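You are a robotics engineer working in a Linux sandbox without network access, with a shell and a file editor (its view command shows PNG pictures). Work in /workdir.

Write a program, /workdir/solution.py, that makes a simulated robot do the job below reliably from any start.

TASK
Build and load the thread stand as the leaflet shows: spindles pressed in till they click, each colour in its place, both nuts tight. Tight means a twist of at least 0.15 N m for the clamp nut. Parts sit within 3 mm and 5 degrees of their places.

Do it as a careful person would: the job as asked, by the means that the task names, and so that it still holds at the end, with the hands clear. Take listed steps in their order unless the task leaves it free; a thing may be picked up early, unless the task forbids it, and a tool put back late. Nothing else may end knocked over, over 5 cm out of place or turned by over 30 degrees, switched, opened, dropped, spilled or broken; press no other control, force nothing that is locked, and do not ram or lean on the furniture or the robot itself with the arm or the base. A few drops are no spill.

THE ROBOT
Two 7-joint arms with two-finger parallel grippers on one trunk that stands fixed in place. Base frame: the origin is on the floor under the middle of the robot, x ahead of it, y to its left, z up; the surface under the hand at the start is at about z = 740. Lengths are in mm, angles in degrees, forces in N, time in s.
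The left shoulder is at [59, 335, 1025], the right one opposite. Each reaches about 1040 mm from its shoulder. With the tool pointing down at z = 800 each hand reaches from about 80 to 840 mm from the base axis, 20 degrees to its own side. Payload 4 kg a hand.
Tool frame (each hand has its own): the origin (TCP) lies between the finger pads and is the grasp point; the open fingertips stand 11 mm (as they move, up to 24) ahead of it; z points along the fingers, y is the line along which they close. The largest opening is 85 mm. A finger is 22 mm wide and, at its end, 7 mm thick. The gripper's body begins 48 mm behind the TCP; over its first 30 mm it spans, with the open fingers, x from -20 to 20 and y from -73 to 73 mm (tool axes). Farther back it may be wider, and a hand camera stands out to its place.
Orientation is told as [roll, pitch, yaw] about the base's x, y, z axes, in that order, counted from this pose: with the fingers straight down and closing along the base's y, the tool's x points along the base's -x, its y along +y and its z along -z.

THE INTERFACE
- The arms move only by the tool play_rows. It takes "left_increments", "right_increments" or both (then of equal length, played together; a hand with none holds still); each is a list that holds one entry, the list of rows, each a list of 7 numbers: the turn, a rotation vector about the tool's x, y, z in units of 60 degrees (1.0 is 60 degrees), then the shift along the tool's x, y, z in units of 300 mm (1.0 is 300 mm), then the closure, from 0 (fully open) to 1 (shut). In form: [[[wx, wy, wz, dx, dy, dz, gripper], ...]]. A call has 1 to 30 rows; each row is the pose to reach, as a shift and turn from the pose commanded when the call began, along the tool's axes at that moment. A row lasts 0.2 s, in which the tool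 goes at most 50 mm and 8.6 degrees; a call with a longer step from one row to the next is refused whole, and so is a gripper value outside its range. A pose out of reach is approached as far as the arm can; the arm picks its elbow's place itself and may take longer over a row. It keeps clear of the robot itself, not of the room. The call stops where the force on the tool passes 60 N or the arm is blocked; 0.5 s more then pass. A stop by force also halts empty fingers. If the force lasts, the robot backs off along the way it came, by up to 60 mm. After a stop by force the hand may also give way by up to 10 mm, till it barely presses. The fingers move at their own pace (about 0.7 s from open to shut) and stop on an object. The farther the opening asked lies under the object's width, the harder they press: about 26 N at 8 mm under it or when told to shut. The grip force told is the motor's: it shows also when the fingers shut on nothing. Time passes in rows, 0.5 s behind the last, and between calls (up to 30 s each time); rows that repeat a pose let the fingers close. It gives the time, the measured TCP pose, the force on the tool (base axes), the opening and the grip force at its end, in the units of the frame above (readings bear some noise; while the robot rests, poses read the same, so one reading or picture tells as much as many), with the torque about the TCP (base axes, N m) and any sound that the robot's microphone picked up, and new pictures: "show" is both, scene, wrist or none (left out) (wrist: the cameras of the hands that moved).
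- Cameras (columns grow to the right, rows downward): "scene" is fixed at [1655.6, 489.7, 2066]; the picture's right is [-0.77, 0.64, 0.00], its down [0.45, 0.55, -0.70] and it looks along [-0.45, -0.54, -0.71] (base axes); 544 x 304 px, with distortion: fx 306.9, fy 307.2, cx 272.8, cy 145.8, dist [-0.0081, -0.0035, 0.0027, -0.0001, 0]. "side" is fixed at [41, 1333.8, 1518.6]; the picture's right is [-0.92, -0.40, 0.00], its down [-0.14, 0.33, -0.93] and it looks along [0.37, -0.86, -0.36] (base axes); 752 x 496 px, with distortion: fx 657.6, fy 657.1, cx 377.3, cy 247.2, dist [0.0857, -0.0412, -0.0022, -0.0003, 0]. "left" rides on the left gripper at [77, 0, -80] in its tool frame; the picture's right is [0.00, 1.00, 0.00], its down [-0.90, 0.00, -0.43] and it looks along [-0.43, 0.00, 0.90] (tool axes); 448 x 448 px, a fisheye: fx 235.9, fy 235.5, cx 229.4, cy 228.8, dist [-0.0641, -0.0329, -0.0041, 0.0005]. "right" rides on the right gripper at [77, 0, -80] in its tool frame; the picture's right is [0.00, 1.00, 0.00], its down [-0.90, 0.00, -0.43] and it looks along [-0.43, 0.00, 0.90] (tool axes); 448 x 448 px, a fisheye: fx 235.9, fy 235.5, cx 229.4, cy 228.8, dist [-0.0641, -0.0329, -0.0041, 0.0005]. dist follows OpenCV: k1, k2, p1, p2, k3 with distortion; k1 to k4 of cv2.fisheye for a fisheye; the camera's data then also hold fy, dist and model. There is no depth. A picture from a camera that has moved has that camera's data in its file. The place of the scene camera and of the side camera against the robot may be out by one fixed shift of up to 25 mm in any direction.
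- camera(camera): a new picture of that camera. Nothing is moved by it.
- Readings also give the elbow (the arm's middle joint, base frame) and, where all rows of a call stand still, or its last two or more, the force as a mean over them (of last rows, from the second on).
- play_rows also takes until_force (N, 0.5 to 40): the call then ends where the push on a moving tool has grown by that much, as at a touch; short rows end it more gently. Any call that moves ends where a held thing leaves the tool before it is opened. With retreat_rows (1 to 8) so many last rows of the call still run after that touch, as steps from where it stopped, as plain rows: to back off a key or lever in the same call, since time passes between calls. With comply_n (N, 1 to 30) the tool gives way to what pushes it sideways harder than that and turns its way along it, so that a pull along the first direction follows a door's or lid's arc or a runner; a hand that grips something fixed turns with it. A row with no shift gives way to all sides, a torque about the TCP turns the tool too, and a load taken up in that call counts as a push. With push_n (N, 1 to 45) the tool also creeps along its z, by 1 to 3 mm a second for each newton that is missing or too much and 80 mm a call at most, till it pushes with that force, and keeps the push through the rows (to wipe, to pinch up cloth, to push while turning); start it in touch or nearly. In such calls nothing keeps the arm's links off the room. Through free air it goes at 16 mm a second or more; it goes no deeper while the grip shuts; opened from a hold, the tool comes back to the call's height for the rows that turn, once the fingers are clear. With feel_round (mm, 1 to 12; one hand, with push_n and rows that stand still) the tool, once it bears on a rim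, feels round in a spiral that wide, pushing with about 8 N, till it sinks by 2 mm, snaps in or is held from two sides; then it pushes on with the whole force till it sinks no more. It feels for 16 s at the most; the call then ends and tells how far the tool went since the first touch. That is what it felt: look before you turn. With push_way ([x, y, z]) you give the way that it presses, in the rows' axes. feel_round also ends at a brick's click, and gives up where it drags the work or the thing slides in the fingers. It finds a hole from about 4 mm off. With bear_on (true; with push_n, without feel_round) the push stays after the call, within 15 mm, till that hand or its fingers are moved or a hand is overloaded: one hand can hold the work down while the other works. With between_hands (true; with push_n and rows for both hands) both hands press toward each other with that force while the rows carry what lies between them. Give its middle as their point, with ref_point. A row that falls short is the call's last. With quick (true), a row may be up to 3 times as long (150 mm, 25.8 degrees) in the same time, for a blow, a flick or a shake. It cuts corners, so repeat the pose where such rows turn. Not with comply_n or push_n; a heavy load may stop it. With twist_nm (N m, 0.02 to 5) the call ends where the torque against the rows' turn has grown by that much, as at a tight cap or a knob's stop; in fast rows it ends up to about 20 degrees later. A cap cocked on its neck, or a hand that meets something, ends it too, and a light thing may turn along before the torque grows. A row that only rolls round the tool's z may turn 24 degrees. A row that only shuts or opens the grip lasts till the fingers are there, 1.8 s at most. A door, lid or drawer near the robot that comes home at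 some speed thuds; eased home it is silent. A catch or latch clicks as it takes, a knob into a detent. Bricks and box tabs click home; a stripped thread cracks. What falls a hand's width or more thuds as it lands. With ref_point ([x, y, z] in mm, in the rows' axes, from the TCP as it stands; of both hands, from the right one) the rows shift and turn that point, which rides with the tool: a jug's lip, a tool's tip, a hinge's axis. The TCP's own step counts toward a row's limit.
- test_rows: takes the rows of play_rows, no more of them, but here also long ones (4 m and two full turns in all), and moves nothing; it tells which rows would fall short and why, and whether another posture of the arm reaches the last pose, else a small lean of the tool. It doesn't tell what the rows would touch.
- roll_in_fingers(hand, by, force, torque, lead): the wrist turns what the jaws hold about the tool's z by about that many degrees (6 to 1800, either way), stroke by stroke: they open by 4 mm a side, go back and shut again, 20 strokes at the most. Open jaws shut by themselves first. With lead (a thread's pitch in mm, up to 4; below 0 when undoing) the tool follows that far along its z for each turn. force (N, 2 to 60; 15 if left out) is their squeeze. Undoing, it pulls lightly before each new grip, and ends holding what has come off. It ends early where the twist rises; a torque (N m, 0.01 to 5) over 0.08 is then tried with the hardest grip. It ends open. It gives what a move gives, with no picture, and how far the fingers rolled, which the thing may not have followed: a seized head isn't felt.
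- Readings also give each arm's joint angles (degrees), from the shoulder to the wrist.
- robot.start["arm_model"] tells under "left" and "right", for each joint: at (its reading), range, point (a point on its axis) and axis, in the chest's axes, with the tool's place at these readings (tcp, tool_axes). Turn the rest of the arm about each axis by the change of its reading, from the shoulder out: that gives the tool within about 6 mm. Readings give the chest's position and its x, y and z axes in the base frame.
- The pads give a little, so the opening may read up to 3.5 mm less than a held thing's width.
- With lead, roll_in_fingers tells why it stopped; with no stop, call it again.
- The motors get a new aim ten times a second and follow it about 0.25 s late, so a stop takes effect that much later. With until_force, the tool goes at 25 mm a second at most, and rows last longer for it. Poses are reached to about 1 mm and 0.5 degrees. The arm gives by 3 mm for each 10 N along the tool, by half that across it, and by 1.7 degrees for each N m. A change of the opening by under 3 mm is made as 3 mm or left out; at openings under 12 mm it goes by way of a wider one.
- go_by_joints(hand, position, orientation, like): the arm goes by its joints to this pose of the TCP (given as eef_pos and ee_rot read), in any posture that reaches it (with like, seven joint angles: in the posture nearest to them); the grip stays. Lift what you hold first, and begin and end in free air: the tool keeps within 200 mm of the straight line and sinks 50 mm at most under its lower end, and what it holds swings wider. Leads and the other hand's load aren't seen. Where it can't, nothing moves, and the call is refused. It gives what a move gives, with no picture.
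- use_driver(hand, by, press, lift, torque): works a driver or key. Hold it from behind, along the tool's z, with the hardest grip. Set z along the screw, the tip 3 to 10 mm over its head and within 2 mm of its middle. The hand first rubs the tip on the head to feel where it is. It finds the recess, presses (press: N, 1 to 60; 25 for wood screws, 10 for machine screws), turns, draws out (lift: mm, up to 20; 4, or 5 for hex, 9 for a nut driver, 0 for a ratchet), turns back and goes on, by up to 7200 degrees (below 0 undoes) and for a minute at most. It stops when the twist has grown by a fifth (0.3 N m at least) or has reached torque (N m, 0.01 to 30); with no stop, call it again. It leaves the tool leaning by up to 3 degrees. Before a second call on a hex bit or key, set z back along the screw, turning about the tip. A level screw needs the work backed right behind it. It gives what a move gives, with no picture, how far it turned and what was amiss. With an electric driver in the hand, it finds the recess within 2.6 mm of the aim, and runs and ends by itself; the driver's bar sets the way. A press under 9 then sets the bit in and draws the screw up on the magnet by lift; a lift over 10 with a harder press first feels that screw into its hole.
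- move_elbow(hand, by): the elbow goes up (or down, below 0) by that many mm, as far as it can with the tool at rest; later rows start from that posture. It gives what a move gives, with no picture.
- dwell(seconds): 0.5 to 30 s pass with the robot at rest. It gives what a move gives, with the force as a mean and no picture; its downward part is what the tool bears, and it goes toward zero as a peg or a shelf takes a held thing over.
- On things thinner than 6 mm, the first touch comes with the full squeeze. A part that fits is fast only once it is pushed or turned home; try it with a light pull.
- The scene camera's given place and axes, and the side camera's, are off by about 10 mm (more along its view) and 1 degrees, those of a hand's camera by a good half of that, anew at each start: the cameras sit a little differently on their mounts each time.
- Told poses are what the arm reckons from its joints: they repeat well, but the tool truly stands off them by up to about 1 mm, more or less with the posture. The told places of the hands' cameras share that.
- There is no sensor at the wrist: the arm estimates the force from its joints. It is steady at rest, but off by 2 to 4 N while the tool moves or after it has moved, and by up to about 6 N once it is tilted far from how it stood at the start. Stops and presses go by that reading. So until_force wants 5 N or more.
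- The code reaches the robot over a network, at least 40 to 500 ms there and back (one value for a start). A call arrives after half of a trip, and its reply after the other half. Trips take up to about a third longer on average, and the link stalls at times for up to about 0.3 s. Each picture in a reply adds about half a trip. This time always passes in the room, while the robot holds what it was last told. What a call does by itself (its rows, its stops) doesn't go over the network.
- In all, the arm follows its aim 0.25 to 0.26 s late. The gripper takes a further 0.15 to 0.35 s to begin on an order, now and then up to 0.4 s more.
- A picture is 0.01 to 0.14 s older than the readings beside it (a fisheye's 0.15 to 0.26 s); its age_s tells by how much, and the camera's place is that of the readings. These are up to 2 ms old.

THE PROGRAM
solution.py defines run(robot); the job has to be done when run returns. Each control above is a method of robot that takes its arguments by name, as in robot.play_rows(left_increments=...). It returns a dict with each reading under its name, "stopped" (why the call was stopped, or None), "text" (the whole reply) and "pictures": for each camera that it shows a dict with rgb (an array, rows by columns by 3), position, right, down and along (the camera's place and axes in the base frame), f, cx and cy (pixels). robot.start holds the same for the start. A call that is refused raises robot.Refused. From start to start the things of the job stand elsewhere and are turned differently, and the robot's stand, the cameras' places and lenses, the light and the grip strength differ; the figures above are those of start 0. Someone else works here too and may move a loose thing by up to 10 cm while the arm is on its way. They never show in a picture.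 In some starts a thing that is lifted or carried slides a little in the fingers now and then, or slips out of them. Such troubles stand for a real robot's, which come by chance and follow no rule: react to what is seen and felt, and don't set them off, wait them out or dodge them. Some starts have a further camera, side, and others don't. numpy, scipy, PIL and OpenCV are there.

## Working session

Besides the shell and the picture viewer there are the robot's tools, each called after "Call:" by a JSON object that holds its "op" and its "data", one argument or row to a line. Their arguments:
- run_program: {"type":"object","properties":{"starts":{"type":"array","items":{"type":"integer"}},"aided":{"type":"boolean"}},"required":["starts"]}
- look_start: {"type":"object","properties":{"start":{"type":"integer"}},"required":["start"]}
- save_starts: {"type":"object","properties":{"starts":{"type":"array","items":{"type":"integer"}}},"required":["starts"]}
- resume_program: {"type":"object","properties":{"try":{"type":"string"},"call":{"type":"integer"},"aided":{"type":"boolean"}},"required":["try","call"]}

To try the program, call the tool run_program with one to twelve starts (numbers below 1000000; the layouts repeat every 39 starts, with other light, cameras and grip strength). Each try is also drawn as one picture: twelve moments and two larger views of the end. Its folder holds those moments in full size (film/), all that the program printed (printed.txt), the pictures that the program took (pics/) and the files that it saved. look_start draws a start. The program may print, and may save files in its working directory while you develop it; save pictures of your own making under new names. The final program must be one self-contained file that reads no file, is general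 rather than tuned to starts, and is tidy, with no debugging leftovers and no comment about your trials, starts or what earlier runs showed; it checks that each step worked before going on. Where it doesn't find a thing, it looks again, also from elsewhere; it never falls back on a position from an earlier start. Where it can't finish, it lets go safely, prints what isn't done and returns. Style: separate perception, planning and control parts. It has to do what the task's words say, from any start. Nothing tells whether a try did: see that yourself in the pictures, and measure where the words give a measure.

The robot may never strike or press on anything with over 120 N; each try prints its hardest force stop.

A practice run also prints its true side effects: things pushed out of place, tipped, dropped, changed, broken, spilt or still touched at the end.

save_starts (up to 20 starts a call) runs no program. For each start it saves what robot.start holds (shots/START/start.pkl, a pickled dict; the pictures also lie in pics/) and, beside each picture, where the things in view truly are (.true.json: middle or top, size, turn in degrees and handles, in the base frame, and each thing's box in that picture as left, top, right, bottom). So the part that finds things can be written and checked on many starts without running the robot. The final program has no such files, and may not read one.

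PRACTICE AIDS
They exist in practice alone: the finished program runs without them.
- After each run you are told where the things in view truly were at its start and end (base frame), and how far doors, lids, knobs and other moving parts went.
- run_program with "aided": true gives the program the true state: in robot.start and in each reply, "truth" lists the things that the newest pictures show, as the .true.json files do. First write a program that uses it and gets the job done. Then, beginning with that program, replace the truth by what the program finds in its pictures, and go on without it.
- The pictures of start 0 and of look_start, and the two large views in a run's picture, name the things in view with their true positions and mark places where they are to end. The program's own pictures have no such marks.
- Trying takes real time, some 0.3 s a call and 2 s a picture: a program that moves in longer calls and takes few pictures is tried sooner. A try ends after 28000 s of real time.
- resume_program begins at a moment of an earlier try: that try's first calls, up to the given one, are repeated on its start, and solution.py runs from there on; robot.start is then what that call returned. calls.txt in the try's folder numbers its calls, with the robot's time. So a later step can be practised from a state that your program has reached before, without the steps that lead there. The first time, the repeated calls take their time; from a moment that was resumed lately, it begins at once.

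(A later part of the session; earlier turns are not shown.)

```bash
cd /workdir && cat src/b_hand.py src/c_sight.py
```

```text
# ======================================================================================
# The hand and the kit
# ======================================================================================

FULL_GAP = 85.0
PAD_WIDTH, PAD_LENGTH = 22.0, 37.5
FINGER_MARGINS = (2.5, 1.8)
LENS_IN_TOOL = np.array([77.0, 0.0, -80.0])
PALM = box((-20, 20), (-32, 32), (-110, -48))
HAND_BODY = [PALM, box((-20, 20), (-73, 73), (-98, -72)), cylinder(43, (-250, -92)),
             box((66, 99), (-22, 22), (-118, -84)), box((30, 90), (-20, 20), (-150, -105)),
             box((-52, -25), (-25, 25), (-123, -87)), box((0, 86), (-48, 48), (-174, -143)),
             cylinder(62, (-370, -250))]


def fingertip(gap):
    """How far the fingertips stand ahead of the TCP at an opening."""
    return np.sqrt(57.15 ** 2 - (gap / 2 - 4.9) ** 2) - 32.6


def both_sides(solids):
    return solids + [solid.moved(turn(UP, 180)) for solid in solids]


def finger_ends(gap):
    y, tip = gap / 2, fingertip(gap)
    return both_sides([box((-PAD_WIDTH / 2, PAD_WIDTH / 2), (y, y + 7.5), (tip - PAD_LENGTH, tip)),
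                       beam((0, y + 7, tip - 7), (0, y + 10, tip - 44), 18, 9)])


def finger_links(gap):
    y, tip = gap / 2, fingertip(gap)
    return both_sides([beam((0, y + 10, tip - 42), (0, y + 26, tip - 50), 24, 13),
                       beam((0, y + 23, tip - 43), (0, 67, -86), 28, 14),
                       beam((0, y + 8, tip - 37), (0, 13, -88), 39, 13)])


def skin_of(solids, spacing):
    return np.vstack([solid.skin(spacing) for solid in solids])


@lru_cache(maxsize=None)
def hand_shape(gap, coarse=False):
    """Points on the hand, in groups with the room that each wants beside it and under it."""
    wide = 5 if coarse else 1
    return ((skin_of(finger_ends(gap), 4.5 * wide), *FINGER_MARGINS),
            (skin_of(finger_links(gap), 9 * wide), 5.0, 3.0),
            (skin_of(HAND_BODY[:-1], 16 * wide), 10.0, 7.0),
            (skin_of(HAND_BODY[-1:], 28 * wide), 20.0, 15.0))


# ======================================================================================
# Perception
# ======================================================================================

FAINT, DOUBTFUL, LIKELY, SURE = 0.33, 0.45, 0.62, 0.8
SHAPE_ERROR, VIEW_ERROR = 0.9, 0.6


class View:
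    """A picture from a hand's fisheye camera, with the camera's place and what the hand hides."""
    FIELD = 208
    SHRINK = 4

    def __init__(self, picture, hand, tool, gap, mount, bench):
        axes = np.transpose([picture[name] for name in ("right", "down", "along")])
        self.told = pose_of(picture["position"], Rotation.from_matrix(axes).as_matrix())
        self.focus = np.array([picture["f"], picture["fy"]])
        self.centre = np.array([picture["cx"], picture["cy"]])
        self.distortion = np.r_[picture["dist"][::-1], 1.0]
        self.rgb = np.ascontiguousarray(picture["rgb"])
        self.fingers = [solid.moved(tool) for solid in finger_ends(gap) + finger_links(gap) + [PALM]]
        self.hand, self.tool, self.bench = hand, tool, bench
        self.remount(mount)

    def remount(self, mount):
        """Corrects the camera's told place by how it truly sits on the hand."""
        self.pose = nudged(self.told, mount)
        self.eye = self.pose[:3, 3]

    def project(self, points):
        local = (points - self.eye) @ self.pose[:3, :3]
        radius = np.sqrt(local[..., 0] ** 2 + local[..., 1] ** 2) + 1e-9
        angle = np.minimum(np.arctan2(radius, local[..., 2]), 1.25)
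        scale = angle * np.polyval(self.distortion, angle ** 2) / radius
        return local[..., :2] * scale[..., None] * self.focus + self.centre

    @staticmethod
    def sample(image, pixels):
        flat = pixels.reshape(-1, pixels.shape[-2], 2).astype(np.float32)
        return cv2.remap(image, flat, None, cv2.INTER_LINEAR).reshape(pixels.shape[:-1] + image.shape[2:])

    def shows(self, point):
        return norm(point - self.eye) < 480 and self.sample(self.usable, self.project(point[None]))[0] > 0.9

    @cached_property
    def usable(self):
        """One where a pixel is within the lens's circle and not on the hand."""
        rows, columns = self.rgb.shape[:2]
        pixels = (grid(np.arange(rows // self.SHRINK), np.arange(columns // self.SHRINK))[:, ::-1] + 0.5) * self.SHRINK
        offsets, angles = (pixels - self.centre) / self.focus, np.linspace(0, 1.25, 60)
        angle = np.interp(norm(offsets), angles * np.polyval(self.distortion, angles ** 2), angles)
        rays = np.c_[unit(offsets) * np.sin(angle)[:, None], np.cos(angle)] @ self.pose[:3, :3].T
        free = (norm(pixels - self.centre) < self.FIELD) & ~hidden(self.fingers, self.eye, self.eye + 300 * rays, 2.5)
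        return cv2.resize(free.reshape(rows // self.SHRINK, -1).astype(np.float32), (columns, rows))

    @cached_property
    def image(self):
        """The picture with the grey of the mat as one."""
        image = cv2.GaussianBlur(self.rgb.astype(np.float32), (0, 0), 0.7)
        pixels = self.project(self.bench)
        colours = self.sample(image, pixels)[self.sample(self.usable, pixels) > 0.9]
        greys = colours[(np.ptp(colours, axis=1) < 0.22 * colours.max(1)) & (colours.max(1) > 70)]
        return image / (np.median(greys, axis=0) if len(greys) > 15 else np.float32(135))

    @cached_property
    def likeness(self):
        """For each pixel, how well it agrees with each of the looks, and then whether it is usable, up to 255."""
        value = self.image.max(2)
        shares = (self.image + 0.02) / (self.image + 0.02).sum(2, keepdims=True)
        tinted = norm(shares - np.float32(1 / 3))
        looks = [ramp(norm(shares - np.float32(tint)), 0.11, 0.055) * ramp(value, 0.3, 0.5) for tint in TINTS.values()]
        dark = ramp(np.log(value + 0.02), -0.1, -1.1) * ramp(tinted, 0.14, 0.08)
        pale = ramp(value, 0.8, 1.5) * ramp(tinted, 0.08, 0.05)
        return (255 * np.dstack([*looks, dark, pale, np.ones_like(value)]) * self.usable[..., None]).astype(np.uint8)

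    @cached_property
    def edges(self):
        """For each pixel the strength of its edge, times the cosine and the sine of twice its direction."""
        strength, way = edges_in(self.image.transpose(1, 0, 2), 0.012, 0.05)
        doubled = ndimage.gaussian_filter(strength * way ** 2, 1.2).T * (self.usable > 0.9)
        return np.dstack([doubled.real, doubled.imag]).astype(np.float32)

    def agreement(self, points, along):
        """How well each point lies on an edge that runs along a direction, from -1 to 1."""
        pixels = self.project(points)
        x, y = np.moveaxis(unit(self.project(points + along) - pixels), -1, 0)
        edges = self.sample(self.edges, pixels)
        return edges[..., 0] * (y ** 2 - x ** 2) - edges[..., 1] * 2 * x * y


def edges_in(image, faint, clear):
    """The strength of the edge at each pixel, and the way in which it gets brighter as a complex number."""
    image = cv2.GaussianBlur(np.log(image + 0.1), (0, 0), 0.6)
    slopes = np.gradient(image, axis=0) + 1j * np.gradient(image, axis=1)
    steepest = np.take_along_axis(slopes, np.abs(slopes).argmax(2)[..., None], 2)[..., 0]
    return ramp(np.abs(steepest), faint, clear), steepest / (np.abs(steepest) + 1e-9)


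def outline(kind, eye, spacing):
    """Points on a kind's contour and on its openings as seen from an eye in its own frame.

    Returns the points, the way outward at each, and which of them lie on an opening.
    """
    lens = inverse(axis_pose(eye, kind.middle - eye))

    def flat(points):
        local = apply(lens, points)
        return local[:, :2] / local[:, 2:]

    def facing(flats):
        return [solid for solid in flats if dot(unit(eye - solid.pose[:3, 3]), solid.pose[:3, 2]) > 0.35]

    loops = [solid.vertices() for solid in kind.solids + facing(kind.faces) + facing(kind.openings)]
    loops = [loop[cv2.convexHull(flat(loop).astype(np.float32), returnPoints=False)[:, 0]] for loop in loops]
    parts, walls = [], []
    for index, loop in enumerate(loops):
        sides = np.roll(loop, -1, axis=0) - loop
        ends = np.cumsum(norm(sides))
        walls.append(unit(cross(sides, loop - eye)))
        marks = spread(0, ends[-1], min(spacing, ends[-1] / (12 if index < len(kind.solids) else 20)))[1:] - 0.5
        side = np.searchsorted(ends, marks)
        points = loop[side] + sides[side] - unit(sides[side]) * (ends[side] - marks)[:, None]
        parts.append((points, walls[-1][side], np.full(len(side), index)))
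    points, outward, indices = (np.concatenate(values) for values in zip(*parts))
    beside = points + 0.8 * outward - eye
    shown = np.all([(beside @ wall.T).max(1) > 0 for wall in walls[:len(kind.solids)]], axis=0)
    shown |= indices >= len(kind.solids)
    return points[shown], outward[shown], indices[shown] >= len(kind.solids + facing(kind.faces))


@lru_cache(maxsize=None)
def round_outline(kind, slant):
    """The outline of a round kind, seen at a slant to its axis from the side of its x."""
    return outline(kind, kind.middle + 300 * direction(0, slant), 5.0)


def outline_in(view, thing):
    """The outline of a thing as a view has it, in the robot's frame."""
    spacing = max(norm(view.eye - thing.middle) / 110, thing.kind.size / 45)
    points, outward, is_opening = outline(thing.kind, apply(inverse(thing.pose), view.eye), spacing)
    return apply(thing.pose, points), outward @ thing.pose[:3, :3].T, is_opening


def edge_misses(view, thing, reach, blockers):
    """How far the picture's edges lie from a thing's outline, looking within reach.

    This is counted in pixels or, from close by, in steps of the size to which the shapes are known.
    Returns the outline's points, how each moves in the picture, the misses and the edges' strengths.
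    """
    points, outward, is_opening = outline_in(view, thing)
    pixels = view.project(points)
    normals = unit(view.project(points + outward) - pixels)
    grain = np.maximum(SHAPE_ERROR * view.focus[0] / norm(points - view.eye), 1)[:, None]
    slopes = np.stack([dot(view.project(points + axis) - pixels, normals) for axis in np.eye(3)], axis=1) / grain
    offsets = np.arange(-reach - 1.0, reach + 1.1, 0.5)
    colours = view.sample(view.image, pixels[:, None] + offsets[:, None] * (grain * normals)[:, None])
    changes = colours[:, 2:] - colours[:, :-2]
    dark_inside = is_opening | (thing.kind.look == "dark")
    rise = np.where(dark_inside[:, None], changes.mean(2), norm(changes) / np.sqrt(3))
    peaks = (rise[:, 1:-1] >= rise[:, :-2]) & (rise[:, 1:-1] > rise[:, 2:])
    nearness = np.exp(-0.7 * (offsets[2:-2] / reach) ** 2)
    best = np.argmax(peaks * np.tanh(rise[:, 1:-1] / (0.05 * reach)) * nearness, axis=1)
    before, top, after = (rise[np.arange(len(best)), best + k] for k in range(3))
    misses = offsets[2:-2][best] + 0.25 * (before - after) / np.minimum(before - 2 * top + after, -1e-6)
    strengths = ramp(top, 0.012, 0.05) * peaks[np.arange(len(best)), best]
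    seen = view.sample(view.usable, pixels + 2 * normals) > 0.9
    seen &= ~hidden(blockers, view.eye, points + outward, grow=-1.0)
    return points[seen], slopes[seen], np.where(strengths > 0, misses, reach)[seen], strengths[seen]


def fitted(thing, views, slack, blockers=(), frame=None, reaches=(6, 4, 3, 2, 2)):
    """The thing moved so that its outline lies on the edges in the views.

    slack tells how far it may be expected to shift and to turn, along the axes of the frame. The outline
    may also swell a little, and each view but the first may have the thing a little elsewhere.
    """
    frame = pose_of(thing.middle) if frame is None else frame
    stiffness = np.diag(1 / np.r_[slack, 0.5, 0.01, 0.01, 0.01, [VIEW_ERROR] * 3 * (len(views) - 1)] ** 2)
    change, start, kind = np.zeros(len(stiffness)), inverse(frame) @ thing.pose, thing.kind
    in_front = [near_line(blockers, view.eye, thing.middle, kind.size / 2) for view in views]
    for reach in reaches:
        found = [edge_misses(view, Thing(kind, shifted(nudged(frame, change) @ start, offset)), reach, solids)
                 for view, offset, solids in zip(views, change[7:].reshape(-1, 3), in_front)]
        points, slopes, misses, strengths = (np.concatenate(values) for values in zip(*found))
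        slopes, arms = slopes @ frame[:3, :3], apply(inverse(frame), points) - change[:3]
        by_view = block_diag(*(values[1] for values in found))
        rows = np.c_[slopes, np.radians(cross(arms, slopes)), np.ones(len(points)), by_view]
        misses, step = misses - change[6], np.zeros(len(change))
        for _ in range(4):
            weights = strengths / (1 + ((misses - rows @ step) / (0.3 * reach)) ** 2) ** 2
            weighted = rows.T * weights / 2
            step = np.linalg.solve(weighted @ rows + stiffness, weighted @ misses - stiffness @ change)
        change += step
    borne = strengths * ramp(np.abs(misses - rows @ step), 1.3, 0.5)
    return Thing(kind, nudged(frame, change) @ start, borne.sum() / max(len(borne), 25 * len(views[:3])), views)


def best_shift(thing, views, shifts):
    """The thing at whichever of the shifts lays its outline best on the edges in the views."""
    scores = np.zeros(len(shifts))
    for view in views:
        points, outward, _ = outline_in(view, thing)
        scores += view.agreement(points + shifts[:, None], cross(outward, unit(points - view.eye))).mean(1) / len(views)
    return Thing(thing.kind, shifted(thing.pose, shifts[scores.argmax()]), scores.max(), views)


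def resting(kind, tilt, azimuth, level=0.0):
    """The pose in which a kind rests on a level with its middle over the origin."""
    pose = turn(UP, azimuth) @ turn(Y, tilt)
    lowest = apply(pose, kind.vertices)[:, 2].min() if tilt else 0.0
    return shifted(pose, (level - lowest) * UP - apply(pose, kind.middle) * (1, 1, 0))


def edge_field(view, lens, size, scale):
    """The view's edges on a square that faces it, as complex numbers along the way it gets brighter."""
    side = (np.arange(size) - size // 2) * scale
    pixels = view.project(apply(lens, grid(side, side, (0,))).reshape(size, size, 3))
    strength, way = edges_in(view.sample(view.image, pixels), 0.015, 0.07)
    return strength * (view.sample(view.usable, pixels) > 0.9), way


def guesses(kind, views, places, levels, count=3):
    """The few stances, at any of the places and levels, whose outlines lie best on the views' edges."""
    size, scale = 128, 1.4
    spin = np.clip(700 / kind.size, 10, 22)
    stances = [resting(kind, tilt, azimuth) for tilt in kind.tilts + kind.propped
               for azimuth in (spread(0, 360, spin)[1:] if tilt % 180 else [0])]
    shifts = np.vstack([places + level * UP for level in np.unique(2 * np.round(levels / 2))])
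    centre, scores = shifts.mean(0), np.zeros((len(stances), len(shifts)))
    for view in views:
        lens = axis_pose(centre + 15 * UP, view.eye - centre)
        strength, way = edge_field(view, lens, size, scale)
        signed, unsigned = (np.complex64(ndimage.gaussian_filter(strength * way ** k, 0.8)).ravel() for k in (1, 2))
        offsets = np.round((shifts - centre) @ lens[:3, :2] / scale).astype(int) @ (size, 1)
        for stance, score in zip(stances, scores):
            sight = lens[:3, 2] @ stance[:3, :3]
            pose = shifted(stance, centre) @ turn(UP, angle_about(UP, X, sight))
            points, outward, is_opening = round_outline(kind, 3 * round(angle_between(sight, UP) / 3))
            cells = np.round(apply(inverse(lens) @ pose, points)[:, :2] / scale).astype(int) + size // 2
            cells = cells @ (size, 1) + offsets[:, None]
            normals = (outward @ pose[:3, :3].T @ lens[:3, :2] @ (1, -1j)).astype(np.complex64)
            share = 0.6 * (is_opening | (kind.look == "dark")).astype(np.float32)
            agreement = (dot(share * normals, signed.take(cells, mode="clip"))
                         + dot((1 - share) * normals ** 2, unsigned.take(cells, mode="clip")))
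            score += agreement.real / len(points) / len(views)
    chosen = []
    for index in np.argsort(-scores.max(1)):
        thing = Thing(kind, shifted(stances[index], shifts[scores[index].argmax()]), scores[index].max())
        if len(chosen) < count and all(angle_between(thing.pose[:3, 2], other.pose[:3, 2]) > 22 for other in chosen):
            chosen.append(thing)
    return [thing for thing in chosen if thing.support > max(0.22, 0.7 * chosen[0].support)]


def settled(thing, views, others):
    """A loose thing fitted to the views. A round one that is near a stance of rest is set on what lies under it."""
    kind, free, level = thing.kind, (8, 8, 6, 15, 15, 15), (8, 8, 0.1, 0.05, 0.05, 8)
    if kind.is_long:
        return fitted(thing, views, (8, 8, 6, 2, 2, 2) if thing.tilt > 0.01 else level, others)
    if thing.tilt > 1:
        thing = fitted(thing, views, free, others)
    if kind.reversible and thing.tilt > 90:
        thing.pose = turn_about(thing.middle, thing.pose[:3, 0], 180) @ thing.pose
    tilt = min(kind.tilts, key=lambda tilt: abs(tilt - thing.tilt))
    pose = turn_about(thing.middle, unit(cross(thing.pose[:3, 2], UP)), thing.tilt - tilt) @ thing.pose
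    feet = apply(pose, kind.vertices if tilt else np.zeros((1, 3)))
    feet = feet[feet[:, 2] < feet[:, 2].min() + 1]
    ground = height_under(near_line(others, thing.middle, thing.middle + UP, kind.size), feet + 14 * UP)
    rise = np.clip(ground.max() - feet[:, 2].min(), -14, 14)
    if abs(thing.tilt - tilt) > 12 or tilt and np.ptp(ground) > 1:
        return thing
    at_rest = fitted(Thing(kind, shifted(pose, rise * UP)), views, level, others)
    return at_rest if not tilt or at_rest.support > thing.support - 0.12 else thing


def sunk_in(solids, points, depth):
    """The share of the points that lie so deep within one of the solids."""
    near = near_line(solids, points.mean(0), points.mean(0) + UP, norm(np.ptp(points, axis=0)) / 2 - depth + 3)
    return np.mean(np.any([solid.entry(points, UP, grow=-depth) < 0 for solid in near], axis=0))


def is_plausible(thing, views, others):
    """Whether the thing has the colour of its kind, and neither floats nor is sunk into something else."""
    skin = apply(thing.pose, thing.kind.skin)
    if not sunk_in(others, skin, -6.0) or sunk_in(others, skin[thing.kind.skin[:, 2] >= thing.kind.plugged], 2.5) > 0.08:
        return False
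    shares = np.mean([view.sample(view.likeness, view.project(skin)).mean(0) for view in views], axis=0) / 255
    colours = {look: shares[LOOKS.index(look)] for look in THREADS if look in LOOKS}
    colour = max(colours, key=colours.get) if max(colours.values()) > 0.15 else None
    return colour == (thing.kind.look if thing.kind.look in colours else None)


def likeliest(things, views, others):
    """Of several guesses at a thing, the one that fits the views best, or None."""
    fits = [settled(thing, views, others) for thing in things]
    fits = [thing for thing in fits if thing.support > DOUBTFUL and is_plausible(thing, views, others)]
    return max(fits, key=lambda thing: thing.support + 0.08 * (thing.tilt < 1), default=None)


def nearest_views(views, point, count):
    return sorted((view for view in views if view.shows(point)), key=lambda view: norm(view.eye - point))[:count]


class Search:
    """Looks for things within an area by laying the views over each other at various heights."""

    def __init__(self, views, centre, half, step=2.5):
        self.views, self.step = views, step
        shape = np.ceil(2 * np.asarray(half) / step).astype(int) + 1
        self.cells = grid(*map(np.arange, shape), (0,)).reshape(*shape, 3) * step + np.r_[centre[:2] - half, 0]
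        self.open = np.ones(shape, bool)
        self._layers = {}

    def layer(self, look, level):
        """A likeness on a level plane, as a mean over the views that gives near ones more weight."""
        level = 2 * self.step * round(level / (2 * self.step))
        if level not in self._layers:
            points, total = self.cells + level * UP, 0
            for view in self.views:
                weights = np.minimum(300 ** 2 / dot(points - view.eye, points - view.eye), 2).astype(np.float32) ** 2
                total = total + view.sample(view.likeness, view.project(points)) * weights[..., None]
            self._layers[level] = total[..., :-1] / (total[..., -1:] + 12)
        return np.ascontiguousarray(self._layers[level][..., LOOKS.index(look)])

    def rule_out(self, solids):
        """Nothing else is looked for under or over these solids."""
        for solid in solids:
            near = norm(self.cells[..., :2] - solid.pose[:2, 3]) < norm(solid.half) + 6
            self.open[near] &= np.isinf(solid.entry(self.cells[near] + 2000 * UP, -UP, grow=4.0))

    def footprint(self, kind, level):
        """An upright thing on a level, where its footprint stands out best, fitted to the views."""
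        half, options = int(kind.size / 2 / self.step) + 6, []
        for azimuth in spread(0, 360 / kind.twins, 150 * self.step / kind.size)[1:]:
            stance, inside = turn(UP, azimuth), np.zeros((2 * half + 1,) * 2, np.uint8)
            for solid in kind.solids:
                corners = apply(stance, solid.vertices())[:, 1::-1] / self.step + half
                cv2.fillConvexPoly(inside, cv2.convexHull(np.round(16 * corners).astype(np.int32)), 1, shift=4)
            rim = inside - cv2.erode(inside, np.ones((7, 7)))
            around = cv2.dilate(inside, np.ones((7, 7))) - inside
            score = cv2.filter2D(self.layer(kind.look, level), -1, rim / rim.sum() - around / around.sum(),
                                 borderType=cv2.BORDER_CONSTANT)
            options.append((score.max(), shifted(stance, self.cells.reshape(-1, 3)[score.argmax()] + level * UP)))
        thing = Thing(kind, max(options, key=lambda option: option[0])[1])
        return fitted(thing, self.views, (8, 8, 0.5, 0.05, 0.05, 3), reaches=(8, 6, 4, 3, 2, 2))

    def blobs(self, kind, count, ground):
        """The places where a small patch with the kind's look stands out most."""
        def patches(look, height, width):
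            layer = self.layer(look, MAT_TOP + height)
            if raised.any():
                layer = np.where(raised, self.layer(look, BASE_TOP + height), layer)
            disc = cv2.getStructuringElement(cv2.MORPH_ELLIPSE, (2 * int(0.9 * width / self.step) + 1,) * 2)
            return cv2.GaussianBlur(cv2.morphologyEx(layer, cv2.MORPH_TOPHAT, disc), (0, 0), width / 5 / self.step)

        raised = self.open & (ground > BASE_TOP - 3)
        width, height = np.ptp(kind.vertices, axis=0)[[0, 2]]
        score = patches(kind.look, min(width, height) / 2, width)
        for hole in kind.openings[:1]:
            score += 0.7 * patches("dark", height, 2 * hole.half[0])
        peaks = (score == ndimage.maximum_filter(score, 9)) & (score > 0.05) & self.open
        return self.cells[peaks][np.argsort(-score[peaks])[:count]]

    def round_things(self, kind, count, others, ground):
        """Up to so many things of a kind that may lie in any way on the ground, the surest first."""
        found, was_open = [], self.open.copy()
        for blob in self.blobs(kind, count + int(800 / kind.size), ground):
            views = nearest_views(self.views, blob + MAT_TOP * UP, 4)
            near = self.open & (norm(self.cells - blob) < 0.3 * kind.size)
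            if len(views) < 2 or near.sum() < 9:
                continue
            thing = likeliest(guesses(kind, views, self.cells[near], ground[near]), views, others)
            if thing:
                found.append(thing)
                self.rule_out(thing.solids if thing.support > LIKELY else [])
            if sum(thing.support > SURE for thing in found) == count:
                break
        self.open = was_open
        return sorted(found, key=lambda thing: -thing.support)[:count]

    def straight_edges(self, view, others):
        """The long straight edges in a view that the other views place off all that is known.

        Each is given by how well those views agree on it, and by its two ends in space.
        """
        low, high = self.cells[0, 0] + MAT_TOP * UP, self.cells[-1, -1]
        x, y = (np.arange(low[axis], high[axis]) for axis in (0, 1))
        red = view.sample(view.image, view.project(grid(x, y, (MAT_TOP,)).reshape(len(x), len(y), 3)))[..., 0]
        lines = cv2.createLineSegmentDetector().detect(np.uint8(np.clip(150 + 90 * np.log(red + 0.1), 0, 255)))[0]
        heights = spread(TABLE, min(POST_TOP, view.eye[2] - 60), 3.5)
        shares = (view.eye[2] - grid(heights, heights)[..., None]) / (view.eye[2] - MAT_TOP)
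        for line in [] if lines is None else lines.reshape(-1, 2, 2):
            on_mat = low + np.c_[line[:, ::-1], (0, 0)]
            if norm(line[1] - line[0]) < 30 or view not in nearest_views(self.views, on_mat.mean(0), 3):
                continue
            ends = view.eye + shares * (on_mat - view.eye)
            points, along = np.linspace(ends[:, 0], ends[:, 1], 10, axis=1), unit(ends[:, 1:] - ends[:, :1])
            scores = np.mean([other.agreement(points, along).mean(1)
                              for other in nearest_views(self.views, on_mat.mean(0), 6)], axis=0)
            if sunk_in(others, points[scores.argmax()], -4.0) < 0.5:
                yield scores.max(), *ends[scores.argmax()]

    def long_things(self, kind, others):
        """A list with the likeliest long thing of a kind, if there is one; it may lie or lean in any way."""
        edges = [edge for view in self.views for edge in self.straight_edges(view, others)]
        lying, options = resting(kind, kind.tilts[-1], 0), []
        thickness = apply(lying, kind.vertices)[:, 2].max()
        for _, start, end in sorted(edges, key=lambda edge: -edge[0] * norm(edge[2] - edge[1]) ** 0.3)[:14]:
            leeway = max(kind.size - norm(end - start), 0) / 2 + 12
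            shifts = grid(spread(-leeway, leeway, 3), spread(-12, 12, 2), (-thickness, -thickness / 2))
            views = nearest_views(self.views, (start + end) / 2, 4)
            for way in (end - start, start - end):
                frame = axis_pose((start + end) / 2, way) @ turn(Y, -90)
                options.append(best_shift(Thing(kind, frame @ lying), views, shifts @ frame[:3, :3].T))
        options = sorted(options, key=lambda thing: -thing.support)[:8]
        fits = [likeliest([thing], thing.views, others) for thing in options if thing.support > 0.2]
        return sorted(filter(None, fits), key=lambda thing: -thing.support)[:1]


def hold_in(view, kind, hold):
    """The tool's pose in the frame of the thing that it holds, as a view from that hand shows it."""
    pads, expected = view.tool @ pose_of(12 * UP), Thing(kind, view.tool @ inverse(hold))
    slides = grid(spread(-36, 36, 2), (0,), spread(-36, 36, 2))
    slides = slides[norm(slides) <= 36] @ pads[:3, :3].T
    turned = [Thing(kind, turn_about(pads[:3, 3], pads[:3, 1], angle) @ expected.pose) for angle in spread(-32, 32, 4)]
    slid = sorted((best_shift(thing, [view], slides) for thing in turned), key=lambda thing: -thing.support)
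    fits = [fitted(thing, [view], (2, 0.6, 2, 0.5, 2.5, 0.5), frame=pads) for thing in [expected, *slid[:3]]]
    return fits


def dark_spot(view, point, radius, reach):
    """Where the dark spot of this radius that lies nearest to a point on a level face shows, or None."""
    side = spread(-reach - 2 * radius, reach + 2 * radius, 0.3)
    points = point + grid(side, side, (0,)).reshape(len(side), len(side), 3)
    pixels = view.project(points)
    green = view.sample(view.image, pixels)[..., 1]
    ground = np.median(green)
    labels, count = ndimage.label((green < 0.55 * ground) | (view.sample(view.usable, pixels) < 0.9))
    spots = []
    for label in set(range(1, count + 1)) - set(np.r_[labels[[0, -1]].ravel(), labels[:, [0, -1]].ravel()]):
        blob = labels == label
        if 0.5 < blob.sum() * 0.3 ** 2 / (np.pi * radius ** 2) < 1.6:
            weights = ramp(green, 0.75 * ground, 0.45 * ground) * ndimage.binary_dilation(blob, iterations=6)
            spots.append(np.tensordot(weights, points, 2) / weights.sum())
    return view.project(min(spots, key=lambda spot: norm(spot - point))) if spots else None


def calibrate(views, base):
    """From one hand's views of the base's holes: the base's pose, and how the camera sits on the hand.

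    Returns None if the holes do not show or do not agree.
    """
    spots = HOLES - 1.1 * UP
    slack = np.array([8, 8, 8, 1, 1, 1, 100, 100, 0.8, 30])

    def unpack(values):
        for view in views:
            view.remount(values[:6])
        return nudged(base, np.r_[values[6:9], 0, 0, values[9]]), values[:6]

    def misses(values):
        pose, _ = unpack(values)
        offsets = [view.project(apply(pose, spot)) - pixel for view, spot, pixel in seen]
        return np.concatenate([*offsets, 0.4 * values / slack])

    values = np.zeros(len(slack))
    for reach in (22, 8, 4):
        pose, _ = unpack(values)
        seen = [(view, spot, dark_spot(view, apply(pose, spot), 4.0, reach)) for view in views for spot in spots]
        seen = [sighting for sighting in seen if sighting[2] is not None]
        values = least_squares(misses, values, loss="soft_l1", f_scale=0.5, x_scale=slack).x
    return unpack(values) if len(seen) >= 18 and np.median(np.abs(misses(values))) < 0.5 else None
```

```bash
cd /workdir && cat src/c_scene.py src/d_motion.py
```

```text
class Scene:
    """What is known of the table: the base with its fixtures, the loose parts and those that are built in."""
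    TABLE_TOP = box((-200, 1400), (-1000, 1000), (TABLE - 40, TABLE))
    WORKPLACE, WORKPLACE_HALF = np.array([550.0, 0.0, MAT_TOP]), (400, 700)

    def __init__(self):
        self.mounts = {hand: np.zeros(6) for hand in HANDS}
        self.base, self.bases = None, {}
        self.loose, self.built = [], []

    def view(self, picture, hand, tool, gap):
        middle = self.WORKPLACE if self.base is None else self.base[:3, 3]
        bench = middle * (1, 1, 0) + grid(spread(-200, 120, 20), spread(-400, 400, 20), (MAT_TOP,))
        return View(picture, hand, tool, gap, self.mounts[hand], bench)

    def placed(self, fixtures):
        return [] if self.base is None else [solid.moved(self.base) for solid in fixtures]

    def solids(self, *without):
        things = [thing for thing in self.built + self.loose if thing not in without]
        return [self.TABLE_TOP, *self.placed(FIXTURES), *(solid for thing in things for solid in thing.solids)]

    def candidates(self, kind):
        return [thing for thing in self.loose if thing.kind is kind]

    def lacking(self, kind):
        """How many things of a kind are not accounted for."""
        return sum(step.kind is kind for step in STEPS) - sum(thing.kind is kind for thing in self.loose + self.built)

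    def is_on_base(self, thing):
        return (np.abs(apply(inverse(self.base), thing.middle)[:2]) < (85, 150)).all()

    def _base_in(self, views):
        """The base's pose by its outline, and which way round it stands by its orange seat, or None."""
        base = Search(views, self.WORKPLACE, self.WORKPLACE_HALF, step=5.0).footprint(BASE, BASE_TOP)
        poses = base.pose @ BASE.symmetries
        orange = [max(np.mean(view.sample(view.image, view.project(apply(pose, SEAT + 12 * circle(12)))) @ (1, 0, -1))
                      for view in views) for pose in poses]
        return poses[np.argmax(orange)] if base.support > 0.3 and np.ptp(orange) > 0.12 else None

    def _rebase(self, base):
        """Takes a new pose of the base; all that is on its mat goes along."""
        for thing in self.loose + self.built:
            thing.pose, thing.views = base @ inverse(self.base) @ thing.pose, []
        self.base = base

    def find_base(self, views):
        """Finds the base roughly. Returns whether it did. The long parts are looked for first in their stores."""
        self.base = self._base_in(views)
        if self.base is not None:
            self.loose = [Thing(kind, self.base @ pose) for kind, pose in STORES]
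        return self.base is not None

    def calibrate(self, hand, views):
        """Finds how a hand's camera is mounted and where that hand has the base. Returns whether it did."""
        result = calibrate([view for view in views if view.hand == hand], self.base)
        if result:
            self.bases[hand], self.mounts[hand] = result
            self._rebase(blend(self.bases[hand], self.base, 0.5 * (len(self.bases) - 1)))
        return bool(result)

    def follow_base(self, views):
        """Notes from one hand's views if the mat has been moved."""
        base, before = self._base_in(views), self.bases[views[0].hand]
        if base is not None and norm(apply(base, SOCKETS) - apply(before, SOCKETS)).max() > 2.5:
            motion = base @ inverse(before)
            self.bases = {hand: motion @ pose for hand, pose in self.bases.items()}
            self._rebase(motion @ self.base)

    def find_parts(self, views, kinds, centre, half, shunned=(), least=DOUBTFUL):
        """Looks within an area, outside the shunned solids, for what is lacking of these kinds. Returns that."""
        search, known = Search(views, centre, half), len(self.loose)
        search.rule_out([*shunned, *self.placed([HOLDER, *LEAFLET])])
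        for thing in self.loose + self.built:
            search.rule_out(thing.solids if thing.middle[2] < LOOSE_TOP + 20 else [])
        floors = [self.TABLE_TOP, *self.placed([MAT, RACK, BASE.solids[0]])]
        ground = height_under(floors, search.cells + POST_TOP * UP)
        for kind in filter(self.lacking, kinds):
            found = (search.long_things(kind, self.solids()) if kind.is_long
                     else search.round_things(kind, self.lacking(kind), self.solids(), ground))
            for thing in (thing for thing in found if thing.support > least):
                self.loose.append(thing)
                search.rule_out(thing.solids if thing.support > LIKELY else [])
        return self.loose[known:]

    def recheck(self, thing, view):
        """Fits a loose thing to a fresh view as well. Returns whether that bears it out."""
        others, views = self.solids(thing), [view, *thing.views[:3]]
        options = [settled(thing, views, others)]
        if options[0].support < SURE and not thing.kind.is_long:
            places = thing.middle * (1, 1, 0) + grid(spread(-15, 15, 2.5), spread(-15, 15, 2.5), (0,))
            options += guesses(thing.kind, views, places, height_under(others, places[::6] + thing.middle[2] * UP))
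        seen = likeliest(options, views, others)
        if seen and fitted(seen, [view], np.full(6, 0.3), others, reaches=(2,)).support > FAINT:
            thing.pose, thing.support, thing.views = seen.pose, seen.support, views
        return view in thing.views

    def shows_in_place(self, thing, views):
        """Whether the views show a part where it is meant to be."""
        seen = fitted(thing, views, (1.5, 1.5, 1.5, 1, 1, 1), self.solids(thing))
        return seen.support > DOUBTFUL and norm(seen.middle - thing.middle) < 3.5


# ======================================================================================
# Planning
# ======================================================================================

HEADROOM = 10.0


class Terrain:
    """The height of everything on the table as seen from above, in cells of a millimetre."""
    CORNER, CELLS = np.array([100, -800]), (1100, 1600)
    SKY = 2000.0

    def __init__(self, solids, floor=TABLE):
        self.heights = np.full(self.CELLS, floor, np.float32)
        self._widened = {0: self.heights}
        for solid in (solid for solid in solids if solid.corners()[:, 2].max() > floor):
            cells = self._cells(solid.corners())
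            (x0, y0), (x1, y1) = cells.min(0), cells.max(0) + 1
            starts = grid(np.arange(x0, x1) + self.CORNER[0], np.arange(y0, y1) + self.CORNER[1], [self.SKY])
            window = self.heights[x0:x1, y0:y1]
            np.maximum(window, self.SKY - solid.entry(starts, -UP).reshape(window.shape), out=window)

    def _cells(self, points):
        return np.clip((points[..., :2] - self.CORNER + 0.5).astype(int), 0, np.subtract(self.CELLS, 1))

    def height(self, points, reach=0):
        """The greatest height within reach of each point."""
        reach = int(round(reach))
        if reach not in self._widened:
            shape = cv2.MORPH_ELLIPSE if reach < 7 else cv2.MORPH_RECT
            self._widened[reach] = cv2.dilate(self.heights, cv2.getStructuringElement(shape, (2 * reach + 1,) * 2))
        cells = self._cells(points)
        return self._widened[reach][cells[..., 0], cells[..., 1]]

    def room(self, poses, shape, aside=1.0):
        """How far a shape could still sink from each pose, with its side margins scaled by aside."""
        room = np.full(len(poses), np.inf)
        for points, beside, under in shape:
            for part in np.array_split(np.arange(len(poses)), 1 + len(poses) * len(points) // 200000):
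                placed = points @ poses[part, :3, :3].transpose(0, 2, 1) + poses[part, None, :3, 3]
                gaps = placed[..., 2] - self.height(placed, aside * beside)
                room[part] = np.minimum(room[part], gaps.min(1) - under)
        return room


class ArmModel:
    """The kinematics of one arm, from the robot's own description of it."""
    SWIVELS = (0, 15, 30, 45, -15, -30)
    LOWEST_ELBOW, NEAREST, FARTHEST_ACROSS = 1020.0, 150.0, 270.0

    def __init__(self, start, hand):
        told = start["arm_model"][hand]
        chest = pose_of(start["chest position"], np.transpose(start["chest axes"]))
        self.side = 1 if hand == "left" else -1
        self.at, self.limits = np.array(told["at"]), np.array(told["range"])
        self.points = apply(chest, told["point"])
        self.axes = unit(np.array(told["axis"]) @ chest[:3, :3].T)
        self.tool = chest @ pose_of(told["tcp"], np.transpose(told["tool_axes"]))
        self.shoulder, elbow, wrist = self.points[[1, 3, 5]]
        self.upper, self.fore = norm(elbow - self.shoulder), norm(wrist - elbow)
        self.hand = norm(self.tool[:3, 3] - wrist)
        chain = self._chain(elbow, wrist, self.tool)
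        self.signs = np.r_[1, np.sign(dot(chain[1:8], self.axes)), 1][:, None]
        self.offsets = self.at - self._twists(chain * self.signs)

    def _chain(self, elbow, wrist, tool):
        """The seven joint axes up to their signs, between a fixed and a tool-borne direction."""
        upper, fore, ahead = unit(elbow - self.shoulder), unit(wrist - elbow), tool[..., :3, 2]
        links = [X, self.axes[0], unit(cross(self.axes[0], upper)), upper,
                 unit(cross(upper, fore)), fore, unit(cross(fore, ahead)), ahead,
                 tool[..., :3, 0]]
        return np.stack(np.broadcast_arrays(*links), axis=-2)

    @staticmethod
    def _twists(chain):
        return angle_about(chain[..., 1:8, :], chain[..., :7, :], chain[..., 2:, :])

    def forward(self, joints):
        """The tool's pose, and a point on each joint's axis and that axis."""
        motion, points, axes = np.eye(4), [], []
        for point, axis, change in zip(self.points, self.axes, joints - self.at):
            points.append(apply(motion, point))
            axes.append(motion[:3, :3] @ axis)
            motion = motion @ turn_about(point, axis, change)
        return motion @ self.tool, np.array(points), np.array(axes)

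    def settle(self, joints, tool, steps=3):
        """The joints nearest to the given ones that put the tool at a pose, as the robot finds them."""
        for _ in range(steps):
            now, points, axes = self.forward(joints)
            jacobian = np.vstack([cross(axes, now[:3, 3] - points).T / 1000, axes.T])
            miss = np.r_[(tool - now)[:3, 3] / 1000, np.radians(turn_vector(tool @ inverse(now)))]
            joints = joints + np.degrees(np.linalg.pinv(jacobian) @ miss)
        return joints

    def spare(self, joints):
        """How many degrees the tightest joint has left, before a limit or a stretched posture."""
        left = np.minimum(joints - self.limits[:, 0], self.limits[:, 1] - joints).min(-1)
        return np.minimum.reduce([left, joints[..., 3] - 12, np.abs(joints[..., 5]) - 12])

    def can_follow(self, joints, poses):
        """Whether the arm gets through the poses within its limits and with its elbow high."""
        for pose in poses:
            before, joints = joints, self.settle(joints, pose, steps=2)
            if (self.spare(joints) < min(3, self.spare(before) - 1) or np.abs(joints - before).max() > 40
                    or self.forward(joints)[1][3, 2] < self.LOWEST_ELBOW):
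                return False
        return True

    def excess(self, tools):
        """How much farther out the wrist would be than it can with the elbow still bent."""
        return norm(tools[:, :3, 3] - self.hand * tools[:, :3, 2] - self.shoulder) - 0.98 * (self.upper + self.fore)

    def within_reach(self, tools):
        """The poses, each leaned about its TCP by as much as it takes to keep the elbow bent."""
        tools = np.array(tools)
        for _ in range(3):
            axes = unit(cross(tools[:, :3, 2], tools[:, :3, 3] - self.shoulder))
            lean = axes * np.maximum(self.excess(tools), 0)[:, None] / self.hand
            tools[:, :3, :3] = Rotation.from_rotvec(lean).as_matrix() @ tools[:, :3, :3]
        return tools

    def postures(self, tools, swivel):
        """Joints and elbow heights for tool poses, with the elbow swung outward by swivel."""
        wrist = tools[..., :3, 3] - self.hand * tools[..., :3, 2]
        span, line = norm(wrist - self.shoulder)[..., None], unit(wrist - self.shoulder)
        along = (self.upper ** 2 - self.fore ** 2 + span ** 2) / (2 * span)
        outward = unit(cross(UP, line))
        angle = np.radians(swivel)
        bend = np.cos(angle) * cross(line, outward) + np.sin(angle) * self.side * outward
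        elbow = self.shoulder + along * line + np.sqrt(np.maximum(self.upper ** 2 - along ** 2, 1)) * bend
        joints = self._twists(self._chain(elbow, wrist, tools) * self.signs) + self.offsets
        return (joints + 180) % 360 - 180, elbow[..., 2]

    def solve(self, tools, rise=0.0, swivels=SWIVELS):
        """For each pose the best joints and their cost, which is infinite out of reach.

        With rise, the arm must also be able to lift the tool straight up by that much.
        """
        best, cost = np.zeros((len(tools), 7)), np.full(len(tools), np.inf)
        ends = tools[:, None, :3, 3] - np.array([[0], [self.hand]]) * tools[:, None, :3, 2]
        crowded = ((ends[..., 0] < self.NEAREST) | (self.side * ends[..., 1] < -self.FARTHEST_ACROSS)).any(1)
        for swivel in swivels:
            joints, height = self.postures(tools, swivel)
            spare = self.spare(joints)
            if rise:
                above, _ = self.postures(shifted(tools, rise * UP), swivel)
                spare = np.minimum(spare, self.spare(above))
                spare[np.abs(above - joints).max(-1) > 60] = 0
            value = abs(swivel - 7) / 40 + np.maximum(24 - spare, 0) / 8 + np.maximum(1140 - height, 0) / 60
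            value[crowded | (spare < 5) | (height < self.LOWEST_ELBOW + 40)] = np.inf
            better = value < cost
            best[better], cost[better] = joints[better], value[better]
        return best, cost


def in_steps(poses, shift=40.0, angle=7.5, roll=20.0):
    """The poses that follow the first, thinned out or filled in to steps of at most these sizes."""
    def size(start, end):
        rotation = turn_vector(inverse(start) @ end)
        is_roll = norm(rotation[:2]) < 0.02 and norm((end - start)[:3, 3]) < 3
        return max(norm((end - start)[:3, 3]) / shift, norm(rotation) / (roll if is_roll else angle))

    steps = []
    for start, end in zip(poses, poses[1:]):
        count = max(1, int(np.ceil(size(start, end) - 1e-6)))
        steps += [blend(start, end, (i + 1) / count) for i in range(count)]
    return steps


def way_over(model, poses, shape, terrain):
    """The poses raised so that the shape clears the terrain, with a lift before and a descent after."""
    poses = np.array(poses)
    heights = poses[:, 2, 3]
    needed = heights - terrain.room(poses, shape, aside=2.0) + HEADROOM
    needed = np.maximum(ndimage.maximum_filter1d(needed, 3), heights)
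    level = np.minimum(np.maximum.accumulate(needed), np.maximum.accumulate(needed[::-1])[::-1])
    lift, descent = (shifted(np.tile(poses[end], (4, 1, 1)), np.outer(np.arange(4) / 4 * (level - heights)[end], UP))
                     for end in (0, -1))
    way = model.within_reach([*lift[1:], *shifted(poses, np.outer(level - heights, UP)), *descent[:0:-1]])
    return [poses[0], *way, poses[-1]]


def route(model, joints, start, goal, shape, terrain, then=()):
    """Steps that take the tool over the terrain to the goal, or None if this posture leads nowhere.

    The arm must be able to go on from there through the poses in then.
    """
    joints = model.settle(joints, start)
    ends, costs = zip(*(model.solve(goal[None], swivels=[swivel]) for swivel in model.SWIVELS))
    ends, costs = np.vstack(ends), np.concatenate(costs)
    costs += np.abs(ends - joints).max(1) / 60
    for end in ends[np.argsort(costs)[:min(3, np.isfinite(costs).sum())]]:
        end = model.settle(end, goal)
        count = max(np.abs(end - joints).max() / 2, norm((goal - start)[:3, 3]) / 8, 2)
        shares = spread(0, 1, 1 / count)
        curved = np.array([model.forward(joints + share * (end - joints))[0] for share in shares])
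        curved[0], curved[-1] = start, goal
        straight = curved.copy()
        straight[:, :3, 3] = start[:3, 3] + np.outer(shares, (goal - start)[:3, 3])
        for poses in (straight, curved):
            steps = in_steps(thinned(way_over(model, poses, shape, terrain)))
            if model.can_follow(joints, steps + in_steps([goal, *then])):
                return steps
    return None


def thinned(poses):
    """As few of the poses as still keep to their path."""
    kept, passed = [poses[0]], []
    for pose, following in zip(poses[1:], poses[2:]):
        passed.append(pose)
        line = (following - kept[-1])[:3, 3]
        aside = norm(cross(np.array(passed)[:, :3, 3] - kept[-1][:3, 3], unit(line))).max()
        if norm(line) > 40 or aside > 1.5 or norm(turn_vector(inverse(kept[-1]) @ following)) > 7.5:
            kept.append(pose)
            passed = []
    return kept + [poses[-1]]


def viewpoint(model, joints, target, distance, terrain, sight=-UP, yaws=range(0, 360, 15)):
    """A tool pose that puts the camera at a distance from the target, looking along sight if it can."""
    outward = unit((target - model.shoulder) * (1, 1, 0))
    tools, costs = [], []
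    for lean, extra, yaw in grid((0, 0.2, 0.4, 0.7), (0, 50, 100), yaws):
        ahead = unit(unit(sight) + lean * outward)
        tilt = turn(unit(cross(-UP, ahead)), angle_between(-UP, ahead))
        rotation = (tilt @ turn(UP, yaw))[:3, :3] @ TOOL_DOWN
        tools.append(pose_of(target - (distance + extra) * ahead - rotation @ LENS_IN_TOOL, rotation))
        costs.append(4 * lean + extra / 40)
    tools = np.array(tools)
    ends, effort = model.solve(tools)
    costs = costs + effort + np.abs(ends - joints).max(1) / 60
    for index in np.argsort(costs)[:np.isfinite(costs).sum()]:
        if terrain.room(tools[[index]], hand_shape(FULL_GAP), aside=2.0)[0] > HEADROOM:
            return tools[index]
    return None
```

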